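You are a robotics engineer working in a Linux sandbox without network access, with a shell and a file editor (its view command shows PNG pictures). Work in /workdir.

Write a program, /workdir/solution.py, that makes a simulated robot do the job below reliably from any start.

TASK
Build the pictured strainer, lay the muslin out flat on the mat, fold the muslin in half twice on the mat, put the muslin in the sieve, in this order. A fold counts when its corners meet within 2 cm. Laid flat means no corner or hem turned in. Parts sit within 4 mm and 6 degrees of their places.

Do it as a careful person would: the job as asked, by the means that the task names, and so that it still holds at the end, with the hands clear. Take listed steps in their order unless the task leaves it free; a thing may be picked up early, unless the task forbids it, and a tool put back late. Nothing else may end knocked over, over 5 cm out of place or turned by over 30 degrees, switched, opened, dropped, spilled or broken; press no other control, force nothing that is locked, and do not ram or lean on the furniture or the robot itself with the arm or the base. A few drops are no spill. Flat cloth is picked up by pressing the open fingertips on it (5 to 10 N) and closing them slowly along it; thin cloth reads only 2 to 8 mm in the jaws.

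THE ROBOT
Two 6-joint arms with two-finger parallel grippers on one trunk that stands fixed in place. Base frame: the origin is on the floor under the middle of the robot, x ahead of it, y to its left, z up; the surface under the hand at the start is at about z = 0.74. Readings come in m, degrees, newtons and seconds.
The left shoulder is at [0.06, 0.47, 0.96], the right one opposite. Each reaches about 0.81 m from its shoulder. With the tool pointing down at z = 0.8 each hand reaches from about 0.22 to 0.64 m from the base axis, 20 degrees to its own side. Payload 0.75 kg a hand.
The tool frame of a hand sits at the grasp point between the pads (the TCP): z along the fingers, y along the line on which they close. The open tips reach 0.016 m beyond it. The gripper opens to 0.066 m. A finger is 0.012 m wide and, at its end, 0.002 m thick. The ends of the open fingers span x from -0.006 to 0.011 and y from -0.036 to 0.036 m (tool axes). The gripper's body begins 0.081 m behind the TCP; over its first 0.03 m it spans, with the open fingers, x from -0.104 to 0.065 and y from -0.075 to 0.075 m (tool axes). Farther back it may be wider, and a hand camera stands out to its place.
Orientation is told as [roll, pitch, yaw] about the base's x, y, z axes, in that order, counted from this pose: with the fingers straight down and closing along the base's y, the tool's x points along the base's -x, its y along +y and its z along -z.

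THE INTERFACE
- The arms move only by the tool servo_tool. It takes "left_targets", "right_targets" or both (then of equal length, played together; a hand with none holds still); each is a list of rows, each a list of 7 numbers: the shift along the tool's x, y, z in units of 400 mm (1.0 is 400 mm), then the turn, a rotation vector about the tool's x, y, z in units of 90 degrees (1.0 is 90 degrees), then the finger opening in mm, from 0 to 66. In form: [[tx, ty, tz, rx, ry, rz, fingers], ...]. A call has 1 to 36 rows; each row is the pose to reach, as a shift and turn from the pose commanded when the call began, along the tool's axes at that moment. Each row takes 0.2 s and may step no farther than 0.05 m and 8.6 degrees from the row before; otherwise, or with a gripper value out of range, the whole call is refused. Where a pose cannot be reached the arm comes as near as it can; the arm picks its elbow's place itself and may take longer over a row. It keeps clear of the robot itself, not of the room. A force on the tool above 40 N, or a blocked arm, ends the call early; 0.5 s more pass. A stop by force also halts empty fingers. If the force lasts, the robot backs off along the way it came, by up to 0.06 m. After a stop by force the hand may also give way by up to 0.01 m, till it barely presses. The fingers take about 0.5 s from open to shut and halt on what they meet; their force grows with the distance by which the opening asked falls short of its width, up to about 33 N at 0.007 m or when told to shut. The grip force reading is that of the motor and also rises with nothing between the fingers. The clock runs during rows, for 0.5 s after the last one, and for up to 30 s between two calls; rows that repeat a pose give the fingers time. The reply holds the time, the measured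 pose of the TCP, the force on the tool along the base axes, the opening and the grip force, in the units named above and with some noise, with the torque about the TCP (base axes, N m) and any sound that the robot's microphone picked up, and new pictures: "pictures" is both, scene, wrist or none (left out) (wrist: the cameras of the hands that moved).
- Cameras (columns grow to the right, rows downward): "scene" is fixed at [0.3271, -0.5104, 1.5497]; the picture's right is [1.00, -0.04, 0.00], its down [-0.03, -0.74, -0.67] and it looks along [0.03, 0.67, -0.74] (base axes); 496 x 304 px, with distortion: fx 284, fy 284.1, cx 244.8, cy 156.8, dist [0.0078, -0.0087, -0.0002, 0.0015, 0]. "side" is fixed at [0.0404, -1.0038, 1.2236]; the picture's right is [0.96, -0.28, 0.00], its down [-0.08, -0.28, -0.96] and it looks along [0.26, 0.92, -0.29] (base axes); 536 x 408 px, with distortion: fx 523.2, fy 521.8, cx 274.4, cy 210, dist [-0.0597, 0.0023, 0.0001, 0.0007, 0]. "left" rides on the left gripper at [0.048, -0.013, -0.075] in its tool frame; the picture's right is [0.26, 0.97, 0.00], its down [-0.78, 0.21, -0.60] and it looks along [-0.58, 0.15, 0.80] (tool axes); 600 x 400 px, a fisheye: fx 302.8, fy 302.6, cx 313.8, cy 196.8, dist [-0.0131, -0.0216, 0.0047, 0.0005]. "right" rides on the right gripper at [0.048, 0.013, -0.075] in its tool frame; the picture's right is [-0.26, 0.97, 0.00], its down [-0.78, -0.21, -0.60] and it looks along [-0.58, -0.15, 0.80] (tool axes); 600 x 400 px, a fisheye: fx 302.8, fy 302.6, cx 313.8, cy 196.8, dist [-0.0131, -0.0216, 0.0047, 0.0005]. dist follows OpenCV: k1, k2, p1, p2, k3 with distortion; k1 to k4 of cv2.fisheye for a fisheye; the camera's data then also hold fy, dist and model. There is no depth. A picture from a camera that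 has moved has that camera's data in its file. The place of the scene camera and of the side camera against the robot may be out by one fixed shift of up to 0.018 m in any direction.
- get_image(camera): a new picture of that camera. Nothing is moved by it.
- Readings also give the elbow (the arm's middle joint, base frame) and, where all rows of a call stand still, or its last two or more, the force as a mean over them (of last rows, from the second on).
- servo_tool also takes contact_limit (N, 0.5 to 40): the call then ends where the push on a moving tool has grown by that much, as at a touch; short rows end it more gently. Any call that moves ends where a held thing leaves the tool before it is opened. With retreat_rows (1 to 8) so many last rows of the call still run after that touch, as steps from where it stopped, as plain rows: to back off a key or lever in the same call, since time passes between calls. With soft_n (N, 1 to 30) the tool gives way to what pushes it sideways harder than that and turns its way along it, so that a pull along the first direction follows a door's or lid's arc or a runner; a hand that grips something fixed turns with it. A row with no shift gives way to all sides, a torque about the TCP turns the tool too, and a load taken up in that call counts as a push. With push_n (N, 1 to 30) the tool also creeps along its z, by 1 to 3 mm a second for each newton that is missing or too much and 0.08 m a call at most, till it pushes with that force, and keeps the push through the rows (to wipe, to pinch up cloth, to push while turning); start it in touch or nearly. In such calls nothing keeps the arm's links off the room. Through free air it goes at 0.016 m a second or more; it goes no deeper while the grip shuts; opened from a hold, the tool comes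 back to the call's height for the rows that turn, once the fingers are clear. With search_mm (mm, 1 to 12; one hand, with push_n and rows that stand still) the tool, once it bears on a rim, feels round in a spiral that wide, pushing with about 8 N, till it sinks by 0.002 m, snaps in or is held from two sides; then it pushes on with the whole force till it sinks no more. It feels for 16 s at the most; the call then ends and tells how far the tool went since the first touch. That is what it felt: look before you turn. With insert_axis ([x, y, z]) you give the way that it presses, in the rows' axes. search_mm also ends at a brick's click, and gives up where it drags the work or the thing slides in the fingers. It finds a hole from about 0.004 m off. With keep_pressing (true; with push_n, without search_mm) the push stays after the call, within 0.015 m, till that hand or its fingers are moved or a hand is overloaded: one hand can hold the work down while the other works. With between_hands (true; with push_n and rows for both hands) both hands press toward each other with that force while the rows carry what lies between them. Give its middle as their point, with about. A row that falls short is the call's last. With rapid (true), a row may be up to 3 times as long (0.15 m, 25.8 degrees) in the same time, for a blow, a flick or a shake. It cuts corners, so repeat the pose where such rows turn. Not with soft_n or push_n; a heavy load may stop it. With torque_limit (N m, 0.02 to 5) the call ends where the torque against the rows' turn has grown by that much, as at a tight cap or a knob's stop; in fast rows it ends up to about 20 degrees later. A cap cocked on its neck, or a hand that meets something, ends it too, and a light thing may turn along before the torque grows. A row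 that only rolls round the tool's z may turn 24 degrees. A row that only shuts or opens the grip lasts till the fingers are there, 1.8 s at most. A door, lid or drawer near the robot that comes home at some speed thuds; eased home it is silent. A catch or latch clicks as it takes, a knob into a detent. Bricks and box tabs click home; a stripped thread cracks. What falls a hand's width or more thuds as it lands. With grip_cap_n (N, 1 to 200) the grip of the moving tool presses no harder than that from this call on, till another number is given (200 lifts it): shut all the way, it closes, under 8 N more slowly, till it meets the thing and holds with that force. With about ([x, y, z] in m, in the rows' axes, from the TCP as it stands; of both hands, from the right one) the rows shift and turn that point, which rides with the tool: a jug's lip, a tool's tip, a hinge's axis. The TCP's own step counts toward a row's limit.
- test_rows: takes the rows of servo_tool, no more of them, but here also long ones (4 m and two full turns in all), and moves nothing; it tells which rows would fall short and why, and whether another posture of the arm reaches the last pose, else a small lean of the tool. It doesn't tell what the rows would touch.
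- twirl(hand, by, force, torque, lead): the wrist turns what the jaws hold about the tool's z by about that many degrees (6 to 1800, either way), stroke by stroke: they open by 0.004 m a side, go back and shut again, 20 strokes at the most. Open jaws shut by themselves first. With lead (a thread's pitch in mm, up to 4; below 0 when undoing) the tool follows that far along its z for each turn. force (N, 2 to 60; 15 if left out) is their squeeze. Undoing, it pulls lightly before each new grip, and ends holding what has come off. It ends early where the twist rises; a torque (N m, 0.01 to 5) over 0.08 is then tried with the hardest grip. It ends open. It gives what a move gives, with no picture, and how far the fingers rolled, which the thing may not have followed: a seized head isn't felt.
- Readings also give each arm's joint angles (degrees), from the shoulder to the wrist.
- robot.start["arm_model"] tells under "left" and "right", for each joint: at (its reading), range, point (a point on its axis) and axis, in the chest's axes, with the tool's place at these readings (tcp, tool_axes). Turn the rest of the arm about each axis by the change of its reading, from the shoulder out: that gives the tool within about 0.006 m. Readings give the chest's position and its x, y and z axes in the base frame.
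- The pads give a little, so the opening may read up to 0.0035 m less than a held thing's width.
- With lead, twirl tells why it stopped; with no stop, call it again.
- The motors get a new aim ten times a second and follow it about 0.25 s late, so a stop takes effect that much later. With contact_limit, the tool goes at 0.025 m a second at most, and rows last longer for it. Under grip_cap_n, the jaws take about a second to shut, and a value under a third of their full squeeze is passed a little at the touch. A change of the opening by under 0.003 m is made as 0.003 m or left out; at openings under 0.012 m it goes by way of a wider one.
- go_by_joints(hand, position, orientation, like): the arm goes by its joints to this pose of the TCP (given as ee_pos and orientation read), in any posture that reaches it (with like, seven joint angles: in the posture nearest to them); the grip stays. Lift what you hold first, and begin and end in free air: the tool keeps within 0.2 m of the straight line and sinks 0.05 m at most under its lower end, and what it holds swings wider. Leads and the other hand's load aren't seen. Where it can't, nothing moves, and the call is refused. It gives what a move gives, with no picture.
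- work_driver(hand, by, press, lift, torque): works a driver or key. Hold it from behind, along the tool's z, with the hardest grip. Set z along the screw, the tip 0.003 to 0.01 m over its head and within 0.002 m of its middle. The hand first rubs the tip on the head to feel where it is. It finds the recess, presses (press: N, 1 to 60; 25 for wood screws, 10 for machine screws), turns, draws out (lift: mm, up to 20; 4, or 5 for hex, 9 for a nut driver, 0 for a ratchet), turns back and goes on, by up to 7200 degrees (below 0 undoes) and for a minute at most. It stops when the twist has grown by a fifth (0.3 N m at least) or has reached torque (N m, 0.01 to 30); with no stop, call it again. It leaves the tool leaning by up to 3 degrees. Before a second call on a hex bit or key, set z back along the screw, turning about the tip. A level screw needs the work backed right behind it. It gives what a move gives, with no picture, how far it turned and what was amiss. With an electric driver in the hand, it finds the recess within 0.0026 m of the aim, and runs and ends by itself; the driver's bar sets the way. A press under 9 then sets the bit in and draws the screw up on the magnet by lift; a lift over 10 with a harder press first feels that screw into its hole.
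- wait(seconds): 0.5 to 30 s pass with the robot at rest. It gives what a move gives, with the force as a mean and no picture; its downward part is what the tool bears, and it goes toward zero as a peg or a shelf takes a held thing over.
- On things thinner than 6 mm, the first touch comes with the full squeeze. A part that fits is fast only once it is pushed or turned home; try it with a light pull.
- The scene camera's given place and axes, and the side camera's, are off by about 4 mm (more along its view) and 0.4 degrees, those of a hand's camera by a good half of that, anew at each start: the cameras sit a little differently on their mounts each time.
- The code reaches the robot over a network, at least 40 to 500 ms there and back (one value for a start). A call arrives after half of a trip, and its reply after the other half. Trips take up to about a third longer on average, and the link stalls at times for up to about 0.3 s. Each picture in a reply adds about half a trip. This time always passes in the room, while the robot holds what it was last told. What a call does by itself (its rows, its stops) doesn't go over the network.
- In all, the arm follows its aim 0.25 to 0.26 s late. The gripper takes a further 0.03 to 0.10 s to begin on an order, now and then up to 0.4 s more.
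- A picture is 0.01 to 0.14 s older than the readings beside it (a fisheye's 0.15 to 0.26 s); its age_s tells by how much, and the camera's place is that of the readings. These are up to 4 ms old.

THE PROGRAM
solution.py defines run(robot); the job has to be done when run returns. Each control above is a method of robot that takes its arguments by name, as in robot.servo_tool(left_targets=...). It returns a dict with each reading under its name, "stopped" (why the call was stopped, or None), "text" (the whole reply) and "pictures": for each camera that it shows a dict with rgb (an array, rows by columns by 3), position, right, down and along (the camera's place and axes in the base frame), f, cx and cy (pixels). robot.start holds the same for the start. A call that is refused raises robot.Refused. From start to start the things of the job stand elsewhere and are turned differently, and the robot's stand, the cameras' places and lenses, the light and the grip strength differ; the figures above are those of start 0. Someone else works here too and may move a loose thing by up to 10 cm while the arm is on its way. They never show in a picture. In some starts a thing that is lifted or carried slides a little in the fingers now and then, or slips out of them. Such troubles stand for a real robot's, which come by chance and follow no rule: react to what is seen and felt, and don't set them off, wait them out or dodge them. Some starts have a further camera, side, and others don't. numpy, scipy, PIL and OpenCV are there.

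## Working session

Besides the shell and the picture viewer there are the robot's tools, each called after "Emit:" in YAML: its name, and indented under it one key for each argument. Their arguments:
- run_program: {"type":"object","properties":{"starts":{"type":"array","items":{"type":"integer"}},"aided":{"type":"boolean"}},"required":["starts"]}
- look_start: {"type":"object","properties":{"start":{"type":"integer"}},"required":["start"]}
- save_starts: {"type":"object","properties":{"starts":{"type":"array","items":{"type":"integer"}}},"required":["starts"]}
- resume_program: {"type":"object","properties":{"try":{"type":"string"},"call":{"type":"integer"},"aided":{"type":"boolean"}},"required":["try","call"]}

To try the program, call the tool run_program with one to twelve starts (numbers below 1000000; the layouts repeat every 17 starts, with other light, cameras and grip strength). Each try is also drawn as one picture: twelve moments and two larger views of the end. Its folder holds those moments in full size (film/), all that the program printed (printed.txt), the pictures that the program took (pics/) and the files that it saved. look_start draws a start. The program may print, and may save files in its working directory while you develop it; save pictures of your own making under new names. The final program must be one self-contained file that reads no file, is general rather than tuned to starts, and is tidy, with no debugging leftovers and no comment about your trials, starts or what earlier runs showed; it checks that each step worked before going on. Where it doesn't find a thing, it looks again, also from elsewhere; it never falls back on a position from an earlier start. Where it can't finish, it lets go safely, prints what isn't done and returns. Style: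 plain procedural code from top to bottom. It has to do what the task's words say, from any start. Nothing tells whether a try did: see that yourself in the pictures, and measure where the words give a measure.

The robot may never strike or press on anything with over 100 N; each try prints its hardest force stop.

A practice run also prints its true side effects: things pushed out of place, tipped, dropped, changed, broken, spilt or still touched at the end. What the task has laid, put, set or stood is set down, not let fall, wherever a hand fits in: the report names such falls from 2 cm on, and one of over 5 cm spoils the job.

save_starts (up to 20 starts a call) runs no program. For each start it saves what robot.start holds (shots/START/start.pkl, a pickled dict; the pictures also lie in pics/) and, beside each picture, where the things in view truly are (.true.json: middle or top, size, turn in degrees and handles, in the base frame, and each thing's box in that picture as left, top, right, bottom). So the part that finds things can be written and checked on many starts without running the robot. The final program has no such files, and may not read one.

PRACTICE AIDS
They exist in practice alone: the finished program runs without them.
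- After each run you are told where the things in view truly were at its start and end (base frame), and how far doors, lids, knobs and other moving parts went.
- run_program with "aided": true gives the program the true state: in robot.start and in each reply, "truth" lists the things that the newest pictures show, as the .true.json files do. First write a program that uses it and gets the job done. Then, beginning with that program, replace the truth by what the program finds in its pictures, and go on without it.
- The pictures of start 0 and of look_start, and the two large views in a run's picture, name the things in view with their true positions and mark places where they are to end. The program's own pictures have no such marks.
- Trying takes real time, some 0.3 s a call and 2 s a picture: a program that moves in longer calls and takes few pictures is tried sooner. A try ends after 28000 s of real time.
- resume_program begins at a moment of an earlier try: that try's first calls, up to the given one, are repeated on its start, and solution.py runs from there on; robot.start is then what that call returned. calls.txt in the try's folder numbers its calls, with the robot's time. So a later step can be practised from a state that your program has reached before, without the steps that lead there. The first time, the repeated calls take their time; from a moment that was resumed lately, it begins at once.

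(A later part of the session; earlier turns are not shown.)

```bash
cd /workdir && cat src/63_pinch.py src/65_handle.py
```

```text
# ---------------------------------------------------------------- pinching the muslin
# A style tells where the outer and the inner finger start and where they meet, counted inward from the muslin's edge,
# and how much lower the outer one stands. A scoop sweeps the outer finger along the mat against the inner one, and
# takes all layers by a short tab; a ridge has both fingers on the cloth, and gathers its top layer alone.

SCOOP, RIDGE = (-0.007, 0.021, 0.021, 0.0016), (0.006, 0.048, 0.027, 0.0)
PINCH_PUSH, HEM_INSET = 7.0, 0.008


def level_pose(w, hand, spot, yaw, tilt):
    """The most upright pose with both fingertips on the spot, tipped by the rotation vector `tilt`, and its cost; or None."""
    for pitch in sorted(np.radians(np.arange(-50, 51, 5)), key=abs):
        T = raised(at_tip(rot(tilt) @ tool_axes(yaw, pitch), spot), 0.006 * abs(np.sin(pitch)))
        if fits(w, hand, T, 0.006) and fits(w, hand, raised(T, 0.04), 0.006):
            return (pitch / 0.6) ** 2 + 0.1 * wrap(yaw - outward(w, hand, spot)) ** 2, T
    return None


def grasps_at(w, hand, edge, way, style):
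    """The ways for a hand to pinch in this style from the edge point inward along `way`: its poses open and shut."""
    outer, inner, meet, lower = style
    spot = edge + (outer + inner) / 2 * way
    spot[2] = (MAT_TOP if on_mat_by(w, edge + inner * way) > 0 else TABLE) + 0.001
    level = (on_mat_by(w, edge + outer * way) > 0) == (spot[2] > MAT_TOP)
    tilt = np.cross(way, UP) * lower / (inner - outer) * (1.0 if level else 0.4)
    return [{"hand": hand, "cost": cost + 0.5 * (lower > 0.002 and not level), "way": way, "style": style, "pose": T,
             "held": shifted(T, (meet - (outer + inner) / 2) * way)}
            for cost, T in filter(None, (level_pose(w, hand, spot, bearing(way) + flip, tilt) for flip in (-np.pi / 2, np.pi / 2)))]


def closing_pose(grasp, opening):
    """The pose at this opening. On several layers the tool tips as it closes, so that the outer finger stays on the mat."""
    T, lower = between(grasp["held"], grasp["pose"], opening / opening_for(grasp)), 1000 * grasp["style"][3]
    tilt = min(lower / max(opening, 1.0), 0.2) - lower / opening_for(grasp) if lower > 2 else 0.0
    return at_tip(rot(np.cross(grasp["way"], UP) * tilt) @ T[:3, :3], tip_of(T))


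def on_one_level(w, edge, way, style):
    """Whether the mat's edge leaves the fingers free to close in this style."""
    outer, inner = (on_mat_by(w, edge + far * way) for far in style[:2])
    return max(outer, inner) < -0.006 or inner > 0.006 and outer > (0.001 if style[0] > 0 else -0.016)


def edge_grasps(w, hand, cloth, point, way, style):
    """The ways for a hand to pinch the muslin's edge near a point, closing along `way`."""
    for aside in sorted(np.arange(-0.024, 0.025, 0.002), key=abs):
        track = [point + aside * np.cross(UP, way) + far * way for far in np.arange(-0.01, 0.02, 0.001)]
        edge = next((spot for spot in track if depth_in(cloth, spot) > 0.0005), None)
        if edge is None or depth_in(cloth, edge + style[1] * way) < HEM_INSET:
            continue
        for extra, own in enumerate([style] + [(*np.add(RIDGE[:3], deeper), 0.0) for deeper in np.arange(0.0, 0.035, 0.006)]):
            if on_one_level(w, edge, way, own):
                return [dict(grasp, cost=grasp["cost"] + 20 * abs(aside) + 0.6 * extra + (extra > 0))
                        for grasp in grasps_at(w, hand, edge, way, own)]
        break
    return []


def widened(grasp):
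    """The grasp to try where this one came up empty."""
    outer, inner, meet, lower = grasp["style"]
    more = min(0.012 if outer < 0 else 0.016, 0.065 - (inner - outer))
    out, along = (0.15 * more, 0.85 * more) if outer < 0 else (more / 2, 0.0)
    style, way = (outer - out, inner + more - out, meet + along, lower), grasp["way"]
    axes = rot(np.cross(way, UP) * (lower / (inner - outer + more) - lower / (inner - outer))) @ grasp["pose"][:3, :3]
    return dict(grasp, style=style, pose=at_tip(axes, tip_of(grasp["pose"]) + (more / 2 - out) * way),
                held=at_tip(axes, tip_of(grasp["held"]) + along * way))


def opening_for(grasp):
    return 1000 * (grasp["style"][1] - grasp["style"][0])


def holds_cloth(w, hand):
    return w[hand]["opening"] > 0.0008


def close_on_cloth(w, grasps):
    """Press the open fingertips down, close them slowly, and lift a little."""
    touch_down(w, {hand: grasp["pose"] for hand, grasp in grasps.items()})
    press(w, PINCH_PUSH, {hand: [opening_for(grasp)] for hand, grasp in grasps.items()})
    for h, g in grasps.items(): print('pressed', h, g["style"], miss_of(w, h, g["pose"], TIP) * 1e3, w[h]['force'], np.degrees(split_turn(w[h], g["pose"])).round())  # DEV
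    goals, grips = {}, {}
    for hand, grasp in grasps.items():
        grips[hand] = [*np.linspace(opening_for(grasp), 13.0, 6), 0.0, 0.0, 0.0]
        sunk = miss_of(w, hand, grasp["pose"], TIP)[2]
        goals[hand] = [raised(closing_pose(grasp, grip), sunk) for grip in grips[hand][1:7]]
    if not move_hands(w, goals, step=0.012, grip=grips, forces=dict.fromkeys(grasps, -PINCH_PUSH * UP)):
        press(w, PINCH_PUSH, dict.fromkeys(grasps, [0.0] * 2))
    for h, g in grasps.items(): print('shut', h, w[h]['opening'], miss_of(w, h, g["held"], TIP) * 1e3, w[h]['force'])  # DEV
    for _ in range(3):
        if move_hands(w, {hand: [raised(grasp["held"], 0.025)] for hand, grasp in grasps.items()}, step=0.012, grip=0.0):
            break
    print('lifted', [w[h]['opening'] for h in grasps])  # DEV
    regain_aims(w, grasps)


def in_turns(w, tasks):
    """Deal out tasks, each a dict with its hand and pose: two at a time where there is room for both hands."""
    tasks = list(tasks)
    while tasks:
        first = tasks.pop(0)
        partners = [k for k, task in enumerate(tasks) if task["hand"] != first["hand"]
                    and clearance(w, {own["hand"]: own["pose"] for own in (first, task)}) > 0.005]
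        yield {task["hand"]: task for task in [first] + [tasks.pop(k) for k in partners[:1]]}


def park_others(w, hands):
    for hand in HANDS:
        if hand not in hands and np.linalg.norm(miss_of(w, hand, park(w, hand))) > 0.03:
            travel(w, {hand: park(w, hand)})


def come_over(w, poses, grips):
    """Bring these hands down to just above their poses, with the other one out of the way."""
    park_others(w, poses)
    travel(w, {hand: raised(T, 0.08) for hand, T in poses.items()}, {hand: [raised(T, 0.014)] for hand, T in poses.items()},
           grip=grips, learn=True)


def pinch(w, grasps, again=True):
    """Take the muslin with these grasps, and again with wider ones where they come up empty; tell whether all hold it."""
    come_over(w, {hand: grasp["pose"] for hand, grasp in grasps.items()},
              {hand: [opening_for(grasp)] for hand, grasp in grasps.items()})
    close_on_cloth(w, grasps)
    empty = {hand: widened(grasp) for hand, grasp in grasps.items() if not holds_cloth(w, hand)}
    if again and empty and clearance(w, {hand: grasp["pose"] for hand, grasp in empty.items()}) > 0:
        grasps.update(empty)
        move_hands(w, {hand: [raised(grasp["pose"], 0.016)] for hand, grasp in empty.items()},
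                   grip={hand: [opening_for(grasp)] for hand, grasp in empty.items()})
        close_on_cloth(w, empty)
    if all(holds_cloth(w, hand) for hand in grasps):
        return True
    w["missed_at"] += [tip_of(grasp["held"]) for hand, grasp in grasps.items() if not holds_cloth(w, hand)]
    move_hands(w, {hand: [raised(grasp["held"], 0.003)] for hand, grasp in grasps.items()}, step=0.012)
    let_go(w, {hand: -grasp["way"] for hand, grasp in grasps.items()})
    return False


def carry(w, routes, step):
    """Take the muslin along the routes; if it slips, go on with what is still held. Tell whether it all arrived."""
    if not move_hands(w, routes, step=step) and any(holds_cloth(w, hand) for hand in routes):
        regain_aims(w, routes)
        move_hands(w, {hand: route[-1:] for hand, route in routes.items()}, step=step)
    return all(holds_cloth(w, hand) for hand in routes)


def let_go(w, aways, stroke=0.03, force=0.0, poses=None, opening=16.0):
    """Open the fingers and stroke them off the muslin, each hand its own way, so that the tab it held lies down."""
    poses = poses or {hand: tool(w, hand) for hand in aways}
    w["let_go_at"] = np.mean([tip_of(T) for T in poses.values()], 0)
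    set_grips(w, aways, min(opening, 16.0))
    ends = {}
    for hand, away in aways.items():
        steps = [shifted(poses[hand], share * stroke * away) for share in (1.0, 0.75, 0.5, 0.25, 0.0)]
        ends[hand] = next((T for T in steps if fits(w, hand, T, 0.002)), steps[-1])
    for goals, options in (({hand: [T] for hand, T in ends.items()}, {"step": 0.008, "forces": dict.fromkeys(ends, -force * UP)}),
                           ({hand: [raised(T, 0.07)] for hand, T in ends.items()}, {})):
        for _ in range(3):
            if move_hands(w, goals, grip=opening, **options):
                break
        print("stroked", *[(h, miss_of(w, h, goals[h][0], TIP) * 1e3, w[h]["force"]) for h in goals]) if options else 0  # DEV


def hand_at(w, point):
    return "left" if point[1] > place_of(w, "mat")[1, 3] else "right"


def drag_task(w, point, shift, along):
    """The nearer hand's pose to draw this point by the shift, its fingers' broad side along `along`; or None."""
    for hand in sorted(HANDS, key=lambda hand: hand != hand_at(w, point)):
        way = outward(w, hand, point)
        for yaw in (way + wrap(bearing(along) - way, np.pi), way):
            T = hold_pose(w, hand, point + shift / 2, yaw, margin=0.015)
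            if T is not None:
                return {"hand": hand, "pose": shifted(T, 0.002 * UP - shift / 2), "shift": shift}
    return None


def drag(w, drags, push=3.0):
    """Press the shut fingertips on each point and draw it along; a drag is given as to `drag_task`."""
    for tasks in in_turns(w, filter(None, (drag_task(w, *own) for own in drags))):
        poses = {hand: task["pose"] for hand, task in tasks.items()}
        come_over(w, poses, dict.fromkeys(tasks, [0.0]))
        touch_down(w, poses)
        goals = {hand: [shifted(tool(w, hand), task["shift"])] for hand, task in tasks.items()}
        move_hands(w, goals, step=0.005, forces={hand: push * (0.7 * unit(task["shift"]) - UP) for hand, task in tasks.items()})
        for h in tasks: print("dragged", h, (tasks[h]["shift"] * 1e3).round(), (miss_of(w, h, goals[h][0], TIP) * 1e3).round(1), w[h]["force"][2])  # DEV
        rise(w, tasks, 0.04)
        cloth_state(w, "dragged")  # DEV


# ---------------------------------------------------------------- laying the muslin out

IRON = 2.5
DEEP_RIDGE = (0.028, 0.066, 0.047, 0.0)


def is_near(jut, points):
    return float(any(np.linalg.norm((jut["point"] - point)[:2]) < 0.05 for point in points))


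def trail_route(w, hand, T):
    """Poses that lift the muslin from the pinch at T and trail it down across the mat, toward the hand's side; or None."""
    along, yaw = np.array([0.0, SIDES[hand], 0.0]), split_turn(w[hand], T)[2]
    for nearer in np.arange(0.0, 0.1, 0.015):
        middle = place_of(w, "mat")[:3, 3] + [-0.6 * nearer, -0.025, 0.0]
        points = [tip_of(T) + UP * 0.25, middle + (nearer - 0.13) * along + UP * (0.35 - nearer),
                  middle + (nearer - 0.13) * along + UP * (0.27 - nearer), middle + 0.09 * along + UP * 0.05,
                  middle + 0.12 * along + UP * 0.006]
        route = [hold_pose(w, hand, point, yaw) for point in points]
        if all(step is not None for step in route):
            return route
    return None


def trail_out(w, grasp, route):
    """Pinch the muslin with one hand, and take it along its trail route."""
    hand = grasp["hand"]
    if pinch(w, {hand: grasp}):
        carry(w, {hand: route}, 0.035)
        w.update(held_at=[], missed_at=[], on_mat=True, folded_twice=False)
        let_go(w, {hand: np.array([0.0, SIDES[hand], 0.0])})


def draw_out(w, cloth):
    """Lift the muslin by its loose corner if it is folded, else by the tip that hung lowest, and lay it out over the mat."""
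    style, last = (DEEP_RIDGE, -20.0) if w["folded_twice"] else (SCOOP, 8.0)
    options = [(jut["turn"] + 2 * jut["likeness"] - 0.3 * (grasp["cost"] + skew ** 2) - is_near(jut, w["missed_at"])
                + last * np.linalg.norm(jut["point"] - w["let_go_at"]) * w["on_mat"] + w["chance"].uniform(0, 0.2), grasp)
               for hand in HANDS for jut in jutting_points(cloth) for skew in (0.0, 0.5, -0.5)
               for grasp in edge_grasps(w, hand, cloth, jut["point"], heading(jut["inward"] + skew), style)]
    for _, grasp in sorted(options, key=lambda option: -option[0]):
        route = trail_route(w, grasp["hand"], grasp["held"])
        if route is not None:
            trail_out(w, grasp, route)
            return
    w["folded_twice"] = False


def lay_frame(w):
    """Where the muslin is to lie: on the mat, turned and shifted a little toward where the hands reach its corners best."""
    mat = place_of(w, "mat")
    yaw = wrap(yaw_of(mat), np.pi / 2)
    turn = np.clip(0.4 * yaw, -0.14, 0.14)
    return upright(*mat[:3, 3], yaw - turn) @ pose(p=[0.0, 0.1 * abs(turn) - 0.017, 0.0])


def lay_route(w, hand, plan, grasp, width, run_up=0.0):
    """A hand's poses from holding the muslin up, `width` from the other hand, to having trailed it down; or None."""
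    inset = abs(cross2(plan["span"], tip_of(grasp["held"]) - plan["pair"][hand]["point"]))
    end = SIDE / 2 - min(inset, 0.025) if plan["hem"] else 0.07
    across = min(width / 2, 0.116) - (hand == "right") * width
    yaw = split_turn(w[hand], grasp["held"])[2] + plan["swing"]
    route = [hold_pose(w, hand, apply(lay_frame(w), [plan["way"] * (end - behind), across, height]), yaw)
             for behind, height in ((0.27 + run_up, 0.27), (0.235 + run_up, 0.19), (0.065 + run_up / 2, 0.045), (0.0, 0.003))]
    if any(T is None or abs(split_turn(w[hand], T)[2] - yaw) > 1 for T in route):
        return None
    return route if not run_up or tip_of(route[0])[0] > TABLE_EDGE - 0.027 else None


def plan_spread(w, cloth, pair, hem):
    """How both hands pinch these two points and lay the muslin down, the same side up; or None."""
    span = pair["left"]["point"] - pair["right"]["point"]
    plan = {"pair": pair, "hem": hem, "span": unit(span), "swing": wrap(yaw_of(lay_frame(w)) + np.pi / 2 - bearing(span)),
            "way": np.sign(cross2(span, cloth["middle"] - pair["right"]["point"]))}
    options = {hand: [dict(grasp, cost=grasp["cost"] + 2 * (skew - 0.4) ** 2) for skew in (0.4, -0.4, 0.0, 0.8, 1.2, 1.57)
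                      for grasp in edge_grasps(w, hand, cloth, pair[hand]["point"], -SIDES[hand] * heading(
                          bearing(span) - SIDES[hand] * plan["way"] * skew), pair[hand]["style"])] for hand in HANDS}
    tried = 0
    for both in sorted(((a, b) for a in options["left"] for b in options["right"]), key=lambda p: p[0]["cost"] + p[1]["cost"]):
        grasps = dict(zip(HANDS, both))
        held = {hand: grasp["held"] for hand, grasp in grasps.items()}
        if any(grasp.get("useless") for grasp in both) or clearance(w, held) < 0.006:
            continue
        width = np.linalg.norm(tip_of(held["left"]) - tip_of(held["right"]))
        routes = {hand: lay_route(w, hand, plan, grasps[hand], width) for hand in HANDS}
        for hand in HANDS:
            grasps[hand]["useless"] = routes[hand] is None
        if all(routes.values()):
            routes = {hand: [raised(held[hand], 0.17)] + routes[hand] for hand in HANDS}
            if tightest(w, held, routes) > 0.003:
                return dict(plan, grasps=grasps, routes=routes, cost=both[0]["cost"] + both[1]["cost"] + 0.5 * plan["swing"] ** 2)
            tried += 1
            if tried > 4:
                break
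    return None


def choose_spread(w, cloth):
    """The plan for the two points of the outline that are most like the ends of one hem, or None."""
    juts, outline, pairs = jutting_points(cloth), cloth["outline"], []
    for jut in juts:
        layered = 0.36 < cloth["share"] < 0.65 and len(w["held_at"]) and not is_near(jut, w["held_at"])
        jut["style"] = RIDGE if layered else SCOOP
    for first in juts:
        for second in juts:
            span = second["point"] - first["point"]
            length, count = np.linalg.norm(span), (second["index"] - first["index"]) % len(outline)
            if length < 0.15 or count > len(outline) / 2:
                continue
            bulge = np.abs(cross2(unit(span), np.roll(outline, -first["index"], 0)[:count] - first["point"][:2])).max()
            hem = bulge < 0.018 and 0.19 < length < 0.262
            again = is_near(first, w["held_at"]) * is_near(second, w["held_at"])
            score = (first["likeness"] + second["likeness"] + 0.3 * (first["turn"] + second["turn"])
                     + 4 * length - 3 * (length > 0.27) + hem * (1 + 2 * max(first["likeness"], second["likeness"]))
                     - 4 * again - 0.7 * (is_near(first, w["missed_at"]) + is_near(second, w["missed_at"]))
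                     + w["chance"].uniform(0, 0.2))
            if hem and cloth["share"] > 0.8:
                score += 3 * np.exp(-(min(length - SIDE, 0) / 0.012) ** 2)
                score += 3.4 * again * (cloth["share"] > 0.93 and not w["same_hem"])
            pairs += [(score, dict(zip(HANDS, pair)), hem) for pair in ((first, second), (second, first))
                      if pair[0]["point"][1] - pair[1]["point"][1] > -0.06]
    best = None
    for score, pair, hem in sorted(pairs, key=lambda pair: -pair[0]):
        if best is not None and score < best["score"]:
            break
        plan = plan_spread(w, cloth, pair, hem)
        if plan is not None and (best is None or score - 0.3 * plan["cost"] > best["score"]):
            best = dict(plan, score=score - 0.3 * plan["cost"])
    return best


def hands_apart(w):
    return np.linalg.norm(tip_of(tool(w, "left")) - tip_of(tool(w, "right")))


def draw_taut(w, poses, step, most):
    """Move the hands apart from these poses until they lag, or are as far apart as the muslin allows."""
    along = tip_of(poses["left"]) - tip_of(poses["right"])
    for extra in np.arange(step, most - np.linalg.norm(along) + step / 2, step):
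        move_hands(w, {hand: [shifted(poses[hand], SIDES[hand] * unit(along) * extra / 2)] for hand in HANDS}, step=0.012)
        lag = np.linalg.norm(along) + extra - hands_apart(w)
        print("stretch", round(hands_apart(w), 4), round(lag * 1e3, 1), w["left"]["opening"], w["right"]["opening"])  # DEV
        if lag > 0.007 or not all(holds_cloth(w, hand) for hand in HANDS):
            break


def spread_out(w, cloth, plan):
    """Lift the muslin with both hands, draw it taut, and trail it down on the mat."""
    grasps, routes = plan["grasps"], plan["routes"]
    if not pinch(w, grasps):
        return
    held = carry(w, {hand: routes[hand][:2] for hand in HANDS}, 0.035)
    if held:
        draw_taut(w, {hand: routes[hand][1] for hand in HANDS}, 0.014 if plan["hem"] else 0.022,
                  SIDE - 0.008 if cloth["share"] > 0.75 else 1.15 * SIDE)
        plan["hem"] = hands_apart(w) < SIDE + 0.005 and (plan["hem"] or hands_apart(w) > 0.18)
        for run_up in (0.07, 0.05, 0.03, 0.0) if plan["hem"] else (0.0,):
            taut = {hand: lay_route(w, hand, plan, grasps[hand], hands_apart(w) - 0.004, run_up) for hand in HANDS}
            if all(taut.values()) and tightest(w, {hand: tool(w, hand) for hand in HANDS}, taut) > 0:
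                routes = taut
                print("drag", run_up)  # DEV
                break
    cloth_state(w, "hanging")  # DEV
    held = carry(w, {hand: routes[hand][-4:] for hand in HANDS}, 0.024)
    cloth_state(w, "down")  # DEV
    w.update(same_hem=all(is_near(jut, w["held_at"]) for jut in plan["pair"].values()), missed_at=[],
             held_at=[tip_of(tool(w, hand)) for hand in HANDS])
    let_go(w, {hand: -rot(UP * plan["swing"]) @ grasps[hand]["way"] for hand in HANDS}, 0.036, IRON * held,
           {hand: routes[hand][-1] for hand in HANDS})


def draw_corners_out(w, cloth):
    """Draw the corners that fall short of the whole square out to it."""
    corners, gaps = corner_gaps(cloth)
    drags = []
    for corner in corners[gaps > np.minimum(0.007, gaps.max() - 0.001)]:
        inward = unit(corners.mean(0) - corner)
        edge = np.r_[min(cloth["outline"], key=lambda point: np.linalg.norm(point - corner[:2])), MAT_TOP]
        drags.append((edge + 0.012 * inward, corner - edge - 0.006 * inward, inward))
    print("mend", [(d[0][:2].round(3), (d[1][:2] * 1e3).round()) for d in drags])  # DEV
    drag(w, drags)


def lay_anew(w, cloth, two_handed):
    """Lift the muslin and lay it down again: with both hands if that is wanted and they can take it, else with one."""
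    in_reach = cloth["middle"][1] > place_of(w, "mat")[1, 3] - 0.2
    plan = choose_spread(w, cloth) if two_handed and in_reach and not w["folded_twice"] else None
    if plan: print("plan", round(plan["score"], 1), plan["hem"], plan["way"], round(plan["swing"], 1))  # DEV
    if plan:
        spread_out(w, cloth, plan)
    else:
        draw_out(w, cloth)


def lay_flat(w):
    """Work on the muslin until it lies flat on the mat, and give its outline."""
    drawn, near_misses = False, 0
    for _ in range(40):
        cloth = search_cloth(w)
        corners, gaps = corner_gaps(cloth)
        on_mat = min(on_mat_by(w, corner) for corner in corners) > -0.01
        if on_mat and lies_flat(cloth, 0.0105 if near_misses < 3 else 0.0135):
            return cloth
        drawn = not drawn and on_mat and cloth["share"] > 0.985 and gaps.max() < 0.025
        if drawn:
            draw_corners_out(w, cloth)
            continue
        near_misses += cloth["share"] > 0.8
        lay_anew(w, cloth, cloth["share"] <= 0.8 or near_misses % 8 > 0)
    raise GiveUp("the muslin does not lie flat")
```

```bash
cd /workdir && cat src/60_cloth.py src/80_main.py
```

```text
# ---------------------------------------------------------------- seeing the muslin

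SIDE = 0.24


def cloth_cells(w, view):
    """Which cells show muslin in this view, and which can be judged at all."""
    colour, seen = overhead(without_surroundings(w, view), MAT_TOP + 0.001)
    mat = place_of(w, "mat")
    on_mat, off_mat = covered(mat, MAT_HALF - 0.005, MAT_HALF - 0.005), ~covered(mat, MAT_HALF + 0.005, MAT_HALF + 0.005)
    red, blueness = colour[..., 0], colour[..., 2] - colour[..., 0]
    if (seen & off_mat).sum() < 200:
        blue, table_red = 60.0, 180.0
    else:
        blue = np.percentile(blueness[seen & off_mat], 65)
        table_red = np.median(red[seen & off_mat & (blueness > 0.6 * blue)])
    dark = table_red / 1.36
    if (seen & on_mat).sum() > 2000:
        dark = min(np.percentile(red[seen & on_mat], 15) * 1.05, dark * 1.15)
    white = np.percentile(red[seen], 99.5) if seen.any() else 255.0
    pale = blueness < 0.42 * blue
    bright = red > dark + max(0.4 * (white - dark), 0.2 * dark)
    cloth = np.where(on_mat, bright, pale & np.where(off_mat, red > 0.6 * dark, bright))
    arm = cv2.dilate((red < 0.6 * dark).astype(np.uint8), disc(2)) > 0
    beside = MAP_XY[..., 1] < w["cloth_limit"]
    return cloth, seen & ~arm & beside & (on_mat | (table_red < 232) & (MAP_XY[..., 0] > TABLE_EDGE))


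def find_cloth(w, views):
    """The muslin's outline as all these views agree on it, or None."""
    votes = [cloth_cells(w, view) for view in views]
    judged = np.any([seen for _, seen in votes], 0)
    mask = tidy(np.all([cloth | ~seen for cloth, seen in votes], 0) & judged)
    for area, points in patches(mask):
        cells = tuple(np.round((points - MAP_START) / CELL).astype(int).T)
        cut = cv2.dilate(np.pad(~judged, 1, constant_values=True).astype(np.uint8), disc(3))[1:-1, 1:-1][cells] > 0
        if 0.08 < area / SIDE ** 2 < 1.25 and cut.mean() < 0.45 and np.ptp(points, axis=0).max() < 1.6 * SIDE:
            return {"outline": evenly(points), "share": area / SIDE ** 2, "cut": points[cut],
                    "middle": np.r_[middle_of(points), MAT_TOP]}
    return None


def middle_of(points):
    moments = cv2.moments(points.astype(np.float32))
    return np.array([moments["m10"], moments["m01"]]) / moments["m00"]


def evenly(points, step=0.002):
    """A closed outline, smoothed and cut into equal steps."""
    points = sum(np.roll(points, k, 0) for k in (-1, 0, 1)) / 3
    closed = np.vstack([points, points[:1]])
    length = np.r_[0, np.cumsum(np.linalg.norm(np.diff(closed, axis=0), axis=1))]
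    return np.stack([np.interp(np.arange(0, length[-1], step), length, closed[:, k]) for k in (0, 1)], 1)


def fit_line(points):
    """A point on the best line, its direction along the points' order, and their scatter about it."""
    middle = points.mean(0)
    _, sizes, axes = np.linalg.svd(points - middle, full_matrices=False)
    return middle, axes[0] * np.sign(axes[0] @ (points[-1] - points[0])), sizes[1] / np.sqrt(len(points))


def cross2(a, b):
    return a[..., 0] * b[..., 1] - a[..., 1] * b[..., 0]


def jutting_points(cloth):
    """The places where the outline juts out, each with the way into the cloth and how much it is like a true corner."""
    outline, found = cloth["outline"], []
    before, after = unit(outline - np.roll(outline, 9, 0)), unit(np.roll(outline, -9, 0) - outline)
    turn = np.arctan2(cross2(before, after), (before * after).sum(1))
    for k in np.flatnonzero((turn > 0.45) & (turn >= np.max([np.roll(turn, k) for k in range(-9, 10)], 0))):
        if len(cloth["cut"]) and np.linalg.norm(cloth["cut"] - outline[k], axis=1).min() < 0.008:
            continue
        _, first, rough_first = fit_line(np.roll(outline, -k, 0)[-20:-2])
        _, second, rough_second = fit_line(np.roll(outline, -k, 0)[3:21])
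        angle = np.arctan2(cross2(first, second), first @ second)
        likeness = np.exp(-((angle - np.pi / 2) / 0.4) ** 2 - (max(rough_first, rough_second) / 0.003) ** 2
                          - (max(angle - turn[k], 0) / 0.5) ** 2)
        found.append({"point": np.r_[outline[k], MAT_TOP], "inward": bearing(after[k] - before[k] + second - first),
                      "turn": turn[k], "likeness": likeness, "index": k})
    return found


def four_sides(cloth):
    """The corners of the four-sided figure that fits the outline best, counter-clockwise, and the outline's worst miss."""
    outline = cloth["outline"]
    corners = cv2.boxPoints(cv2.minAreaRect(outline.astype(np.float32))).astype(float)
    corners = corners if cross2(corners[1] - corners[0], corners[2] - corners[1]) > 0 else corners[::-1]
    for _ in range(2):
        sides = np.roll(corners, -1, 0) - corners
        depth = cross2(unit(sides), outline[:, None] - corners)
        along = ((outline[:, None] - corners) * sides).sum(2) / (sides ** 2).sum(1)
        lines = []
        for k in range(4):
            own = (np.abs(depth).argmin(1) == k) & (np.abs(along[:, k] - 0.5) < 0.4)
            if own.sum() < 8:
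                return corners, 1.0
            lines.append(fit_line(outline[own][np.argsort(along[own, k])])[:2])
        corners = np.array([a + u * cross2(b - a, v) / cross2(u, v) for (a, u), (b, v) in zip(lines[-1:] + lines, lines)])
    depth = cross2(unit(np.roll(corners, -1, 0) - corners), outline[:, None] - corners)
    missing = np.linalg.norm(outline[:, None] - corners, axis=2).min(0)
    return corners, max(np.abs(depth.min(1)).max(), 0.7 * missing.max())


def corner_gaps(cloth):
    """The corners of the whole square that fits the outline best, and how far the outline falls short of each."""
    corners = four_sides(cloth)[0]
    spokes = ((corners - corners.mean(0)) @ [1, 1j] * (-1j) ** np.arange(4)).sum()
    ideal = (SIDE + 0.002) / np.sqrt(2) * spokes / abs(spokes) * 1j ** np.arange(4)
    ideal = np.c_[corners.mean(0) + np.c_[ideal.real, ideal.imag], np.full(4, MAT_TOP)]
    return ideal, np.array([max(-depth_in(cloth, corner), 0.0) for corner in ideal])


def side_lengths(corners):
    return np.linalg.norm(np.roll(corners, -1, 0) - corners, axis=1)


def depth_in(cloth, point):
    """How far a point lies inside the muslin's outline."""
    return cv2.pointPolygonTest(1000 * cloth["outline"].astype(np.float32), (1000 * point[0], 1000 * point[1]), True) / 1000


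def on_mat_by(w, point):
    """How far a point lies inside the mat's edge."""
    return MAT_HALF - np.abs(apply(inv(place_of(w, "mat")), [point[0], point[1], MAT_TOP])[:2]).max()


def corners_of(cloth):
    return np.c_[four_sides(cloth)[0], np.full(4, MAT_TOP)]


def bluntness(cloth):
    """How far the outline falls short of each corner of its own four-sided figure."""
    return np.array([max(-depth_in(cloth, corner), 0.0) for corner in corners_of(cloth)])


def lies_flat(cloth, leeway):
    """Whether the outline is the muslin's whole square, with no corner blunter than `leeway`."""
    return (cloth["share"] > 0.995 and side_lengths(corners_of(cloth)).min() > SIDE - 0.007
            and corner_gaps(cloth)[1].max() < leeway + 0.004 and bluntness(cloth).max() < leeway)


def has_folds(cloth, count):
    """Whether the outline is that of the muslin folded in half once, or twice."""
    corners, miss = four_sides(cloth)
    over = np.sort(side_lengths(corners)) - (SIDE / 2, SIDE / 2, SIDE / count, SIDE / count)
    return miss < 0.015 and over.min() > -0.016 and over.max() < 0.021


def look_at_cloth(w, target):
    """Find the muslin near the target, with both cameras if both hands reach there."""
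    views, mat_seen = [], on_mat_by(w, target) < 0
    loosen(w, "mat", 0.004, 0.025)
    for turn, distance in ((1.75, 0.42), (0.2, 0.38), (-1.0, 0.38)):
        poses = {hand: watch_pose(w, hand, target, -SIDES[hand] * turn, distance, 0.42 if turn > 1 else 0.0) for hand in HANDS}
        if turn < 1 or target[1] < -0.15 or poses["left"] is None:
            poses["left"] = park(w, "left")
        if poses["right"] is None:
            poses["right"] = park(w, "right")
        new = watch(w, poses)
        views += new
        mat_seen = any([observe(w, view, "mat", mat_shape) for view in new]) or mat_seen
        if not mat_seen and len(views) > 1:
            mat_seen = locate(w, "mat", views, MAT_TOP, 0.0004)
        cloth = find_cloth(w, views)
        if cloth is not None and len(cloth["cut"]) < 8:
            break
        if cloth is not None:
            target = cloth["middle"]
    return cloth


def search_cloth(w):
    """Find the muslin: on the mat or where the hands last left it, else anywhere on the free part of the table."""
    mat = place_of(w, "mat")[:3, 3]
    beside = [np.r_[x, y, MAT_TOP] for x, y in ((0.52, -0.22), (0.34, -0.26), (0.46, -0.46), (0.6, 0.02))]
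    first = [mat] if w["on_mat"] else []
    for target in first + beside + [mat]:
        cloth = look_at_cloth(w, target)
        if cloth is not None:
            w["on_mat"] = on_mat_by(w, cloth["middle"]) > -0.04
            print("seen", round(cloth["share"], 3), four_sides(cloth)[1], side_lengths(four_sides(cloth)[0]), "gaps", (corner_gaps(cloth)[1] * 1e3).round(), (bluntness(cloth) * 1e3).round(), len(cloth["cut"])); cloth_state(w, "seen")  # DEV
            return cloth
    raise GiveUp("cannot find the muslin")


# ---------------------------------------------------------------- the job

STEPS = ["build the strainer", "lay the muslin out flat", "fold it in half twice", "put it in the sieve"]


def touch_mat(w, hands):
    frame = lay_frame(w)
    feel_height(w, {hand: hold_pose(w, hand, apply(frame, [-0.03, SIDES[hand] * 0.1, 0.0]), yaw_of(frame)) for hand in hands}, MAT_TOP)


def turn_to_mat(w):
    """Calibrate both arms on the mat, by sight and by touch."""
    for name in ["dish", "can", *POSTS]:
        w["blocks"].pop(name, None)
    w["cloth_limit"] = footprint("base", place_of(w, "base"))[:, 1].min()
    recheck(w, "mat", 0.36)
    middle = place_of(w, "mat")[:3, 3]
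    for turn, distance, least in ((1.0, 0.33, 0.55), (-1.75, 0.4, 0.42)):
        poses = {hand: watch_pose(w, hand, middle, SIDES[hand] * turn, distance, least) for hand in HANDS}
        for view in watch(w, {hand: T for hand, T in poses.items() if T is not None}):
            observe(w, view, "mat", mat_shape)
    touch_mat(w, HANDS)


def serve_muslin(w):
    """Lay the muslin out, fold it twice and put it in the sieve; begin again wherever a step is seen to have failed."""
    for _ in range(6):
        w["left to do"] = STEPS[1:]
        cloth = lay_flat(w)
        print("FLAT")  # DEV
        w["left to do"] = STEPS[2:]
        if fold_first(w, cloth) and fold_second(w):
            print("FOLDED")  # DEV
            w["left to do"] = STEPS[3:]
            if put_in_sieve(w):
                w["left to do"] = []
                return
        print("AGAIN")  # DEV
    raise GiveUp("the folds do not come out true")


def restore_mat(w, home):
    """Slide the bare mat back if handling the muslin has shifted it."""
    for push in (9.0, 15.0):
        recheck(w, "mat", 0.36)
        middle = place_of(w, "mat")[:3, 3]
        print("mat off", (home - middle) * 1e3)  # DEV
        if np.linalg.norm(home - middle) < 0.03:
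            break
        drag(w, [(middle, (home - middle) * [1, 1, 0], home - middle)], push)


def stand_clear(w):
    """Set down what a hand may still hold, and take both hands out of the way."""
    regain_aims(w, HANDS)
    for hand in HANDS:
        if w[hand]["grip"] == 0 and holds_cloth(w, hand):
            T = tool(w, hand)
            move(w, hand, raised(T, MAT_TOP + 0.003 - tip_of(T)[2]), step=0.01, contact_limit=12.0)
            regain_aims(w, [hand])
            set_grips(w, [hand], 1000 * w[hand]["opening"] + 16)
            rise(w, [hand], 0.08)
    travel(w, {hand: park(w, hand) for hand in HANDS})


def run(robot):
    w = new_world(robot)
    w["left to do"] = STEPS
    try:
        regain_aims(w, HANDS)
        survey(w)
        touch_mat(w, ["left"])
        build_strainer(w)
        w["left to do"] = STEPS[1:]
        turn_to_mat(w)
        home = place_of(w, "mat")[:3, 3]
        serve_muslin(w)
        restore_mat(w, home)
    except (GiveUp, robot.Refused) as trouble:
        print("Stopped:", trouble)
    try:
        stand_clear(w)
    except (GiveUp, robot.Refused) as trouble:
        print("The hands could not be parked:", trouble)
    print("Not done: " + "; ".join(w["left to do"]) if w["left to do"] else "Done.")
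```

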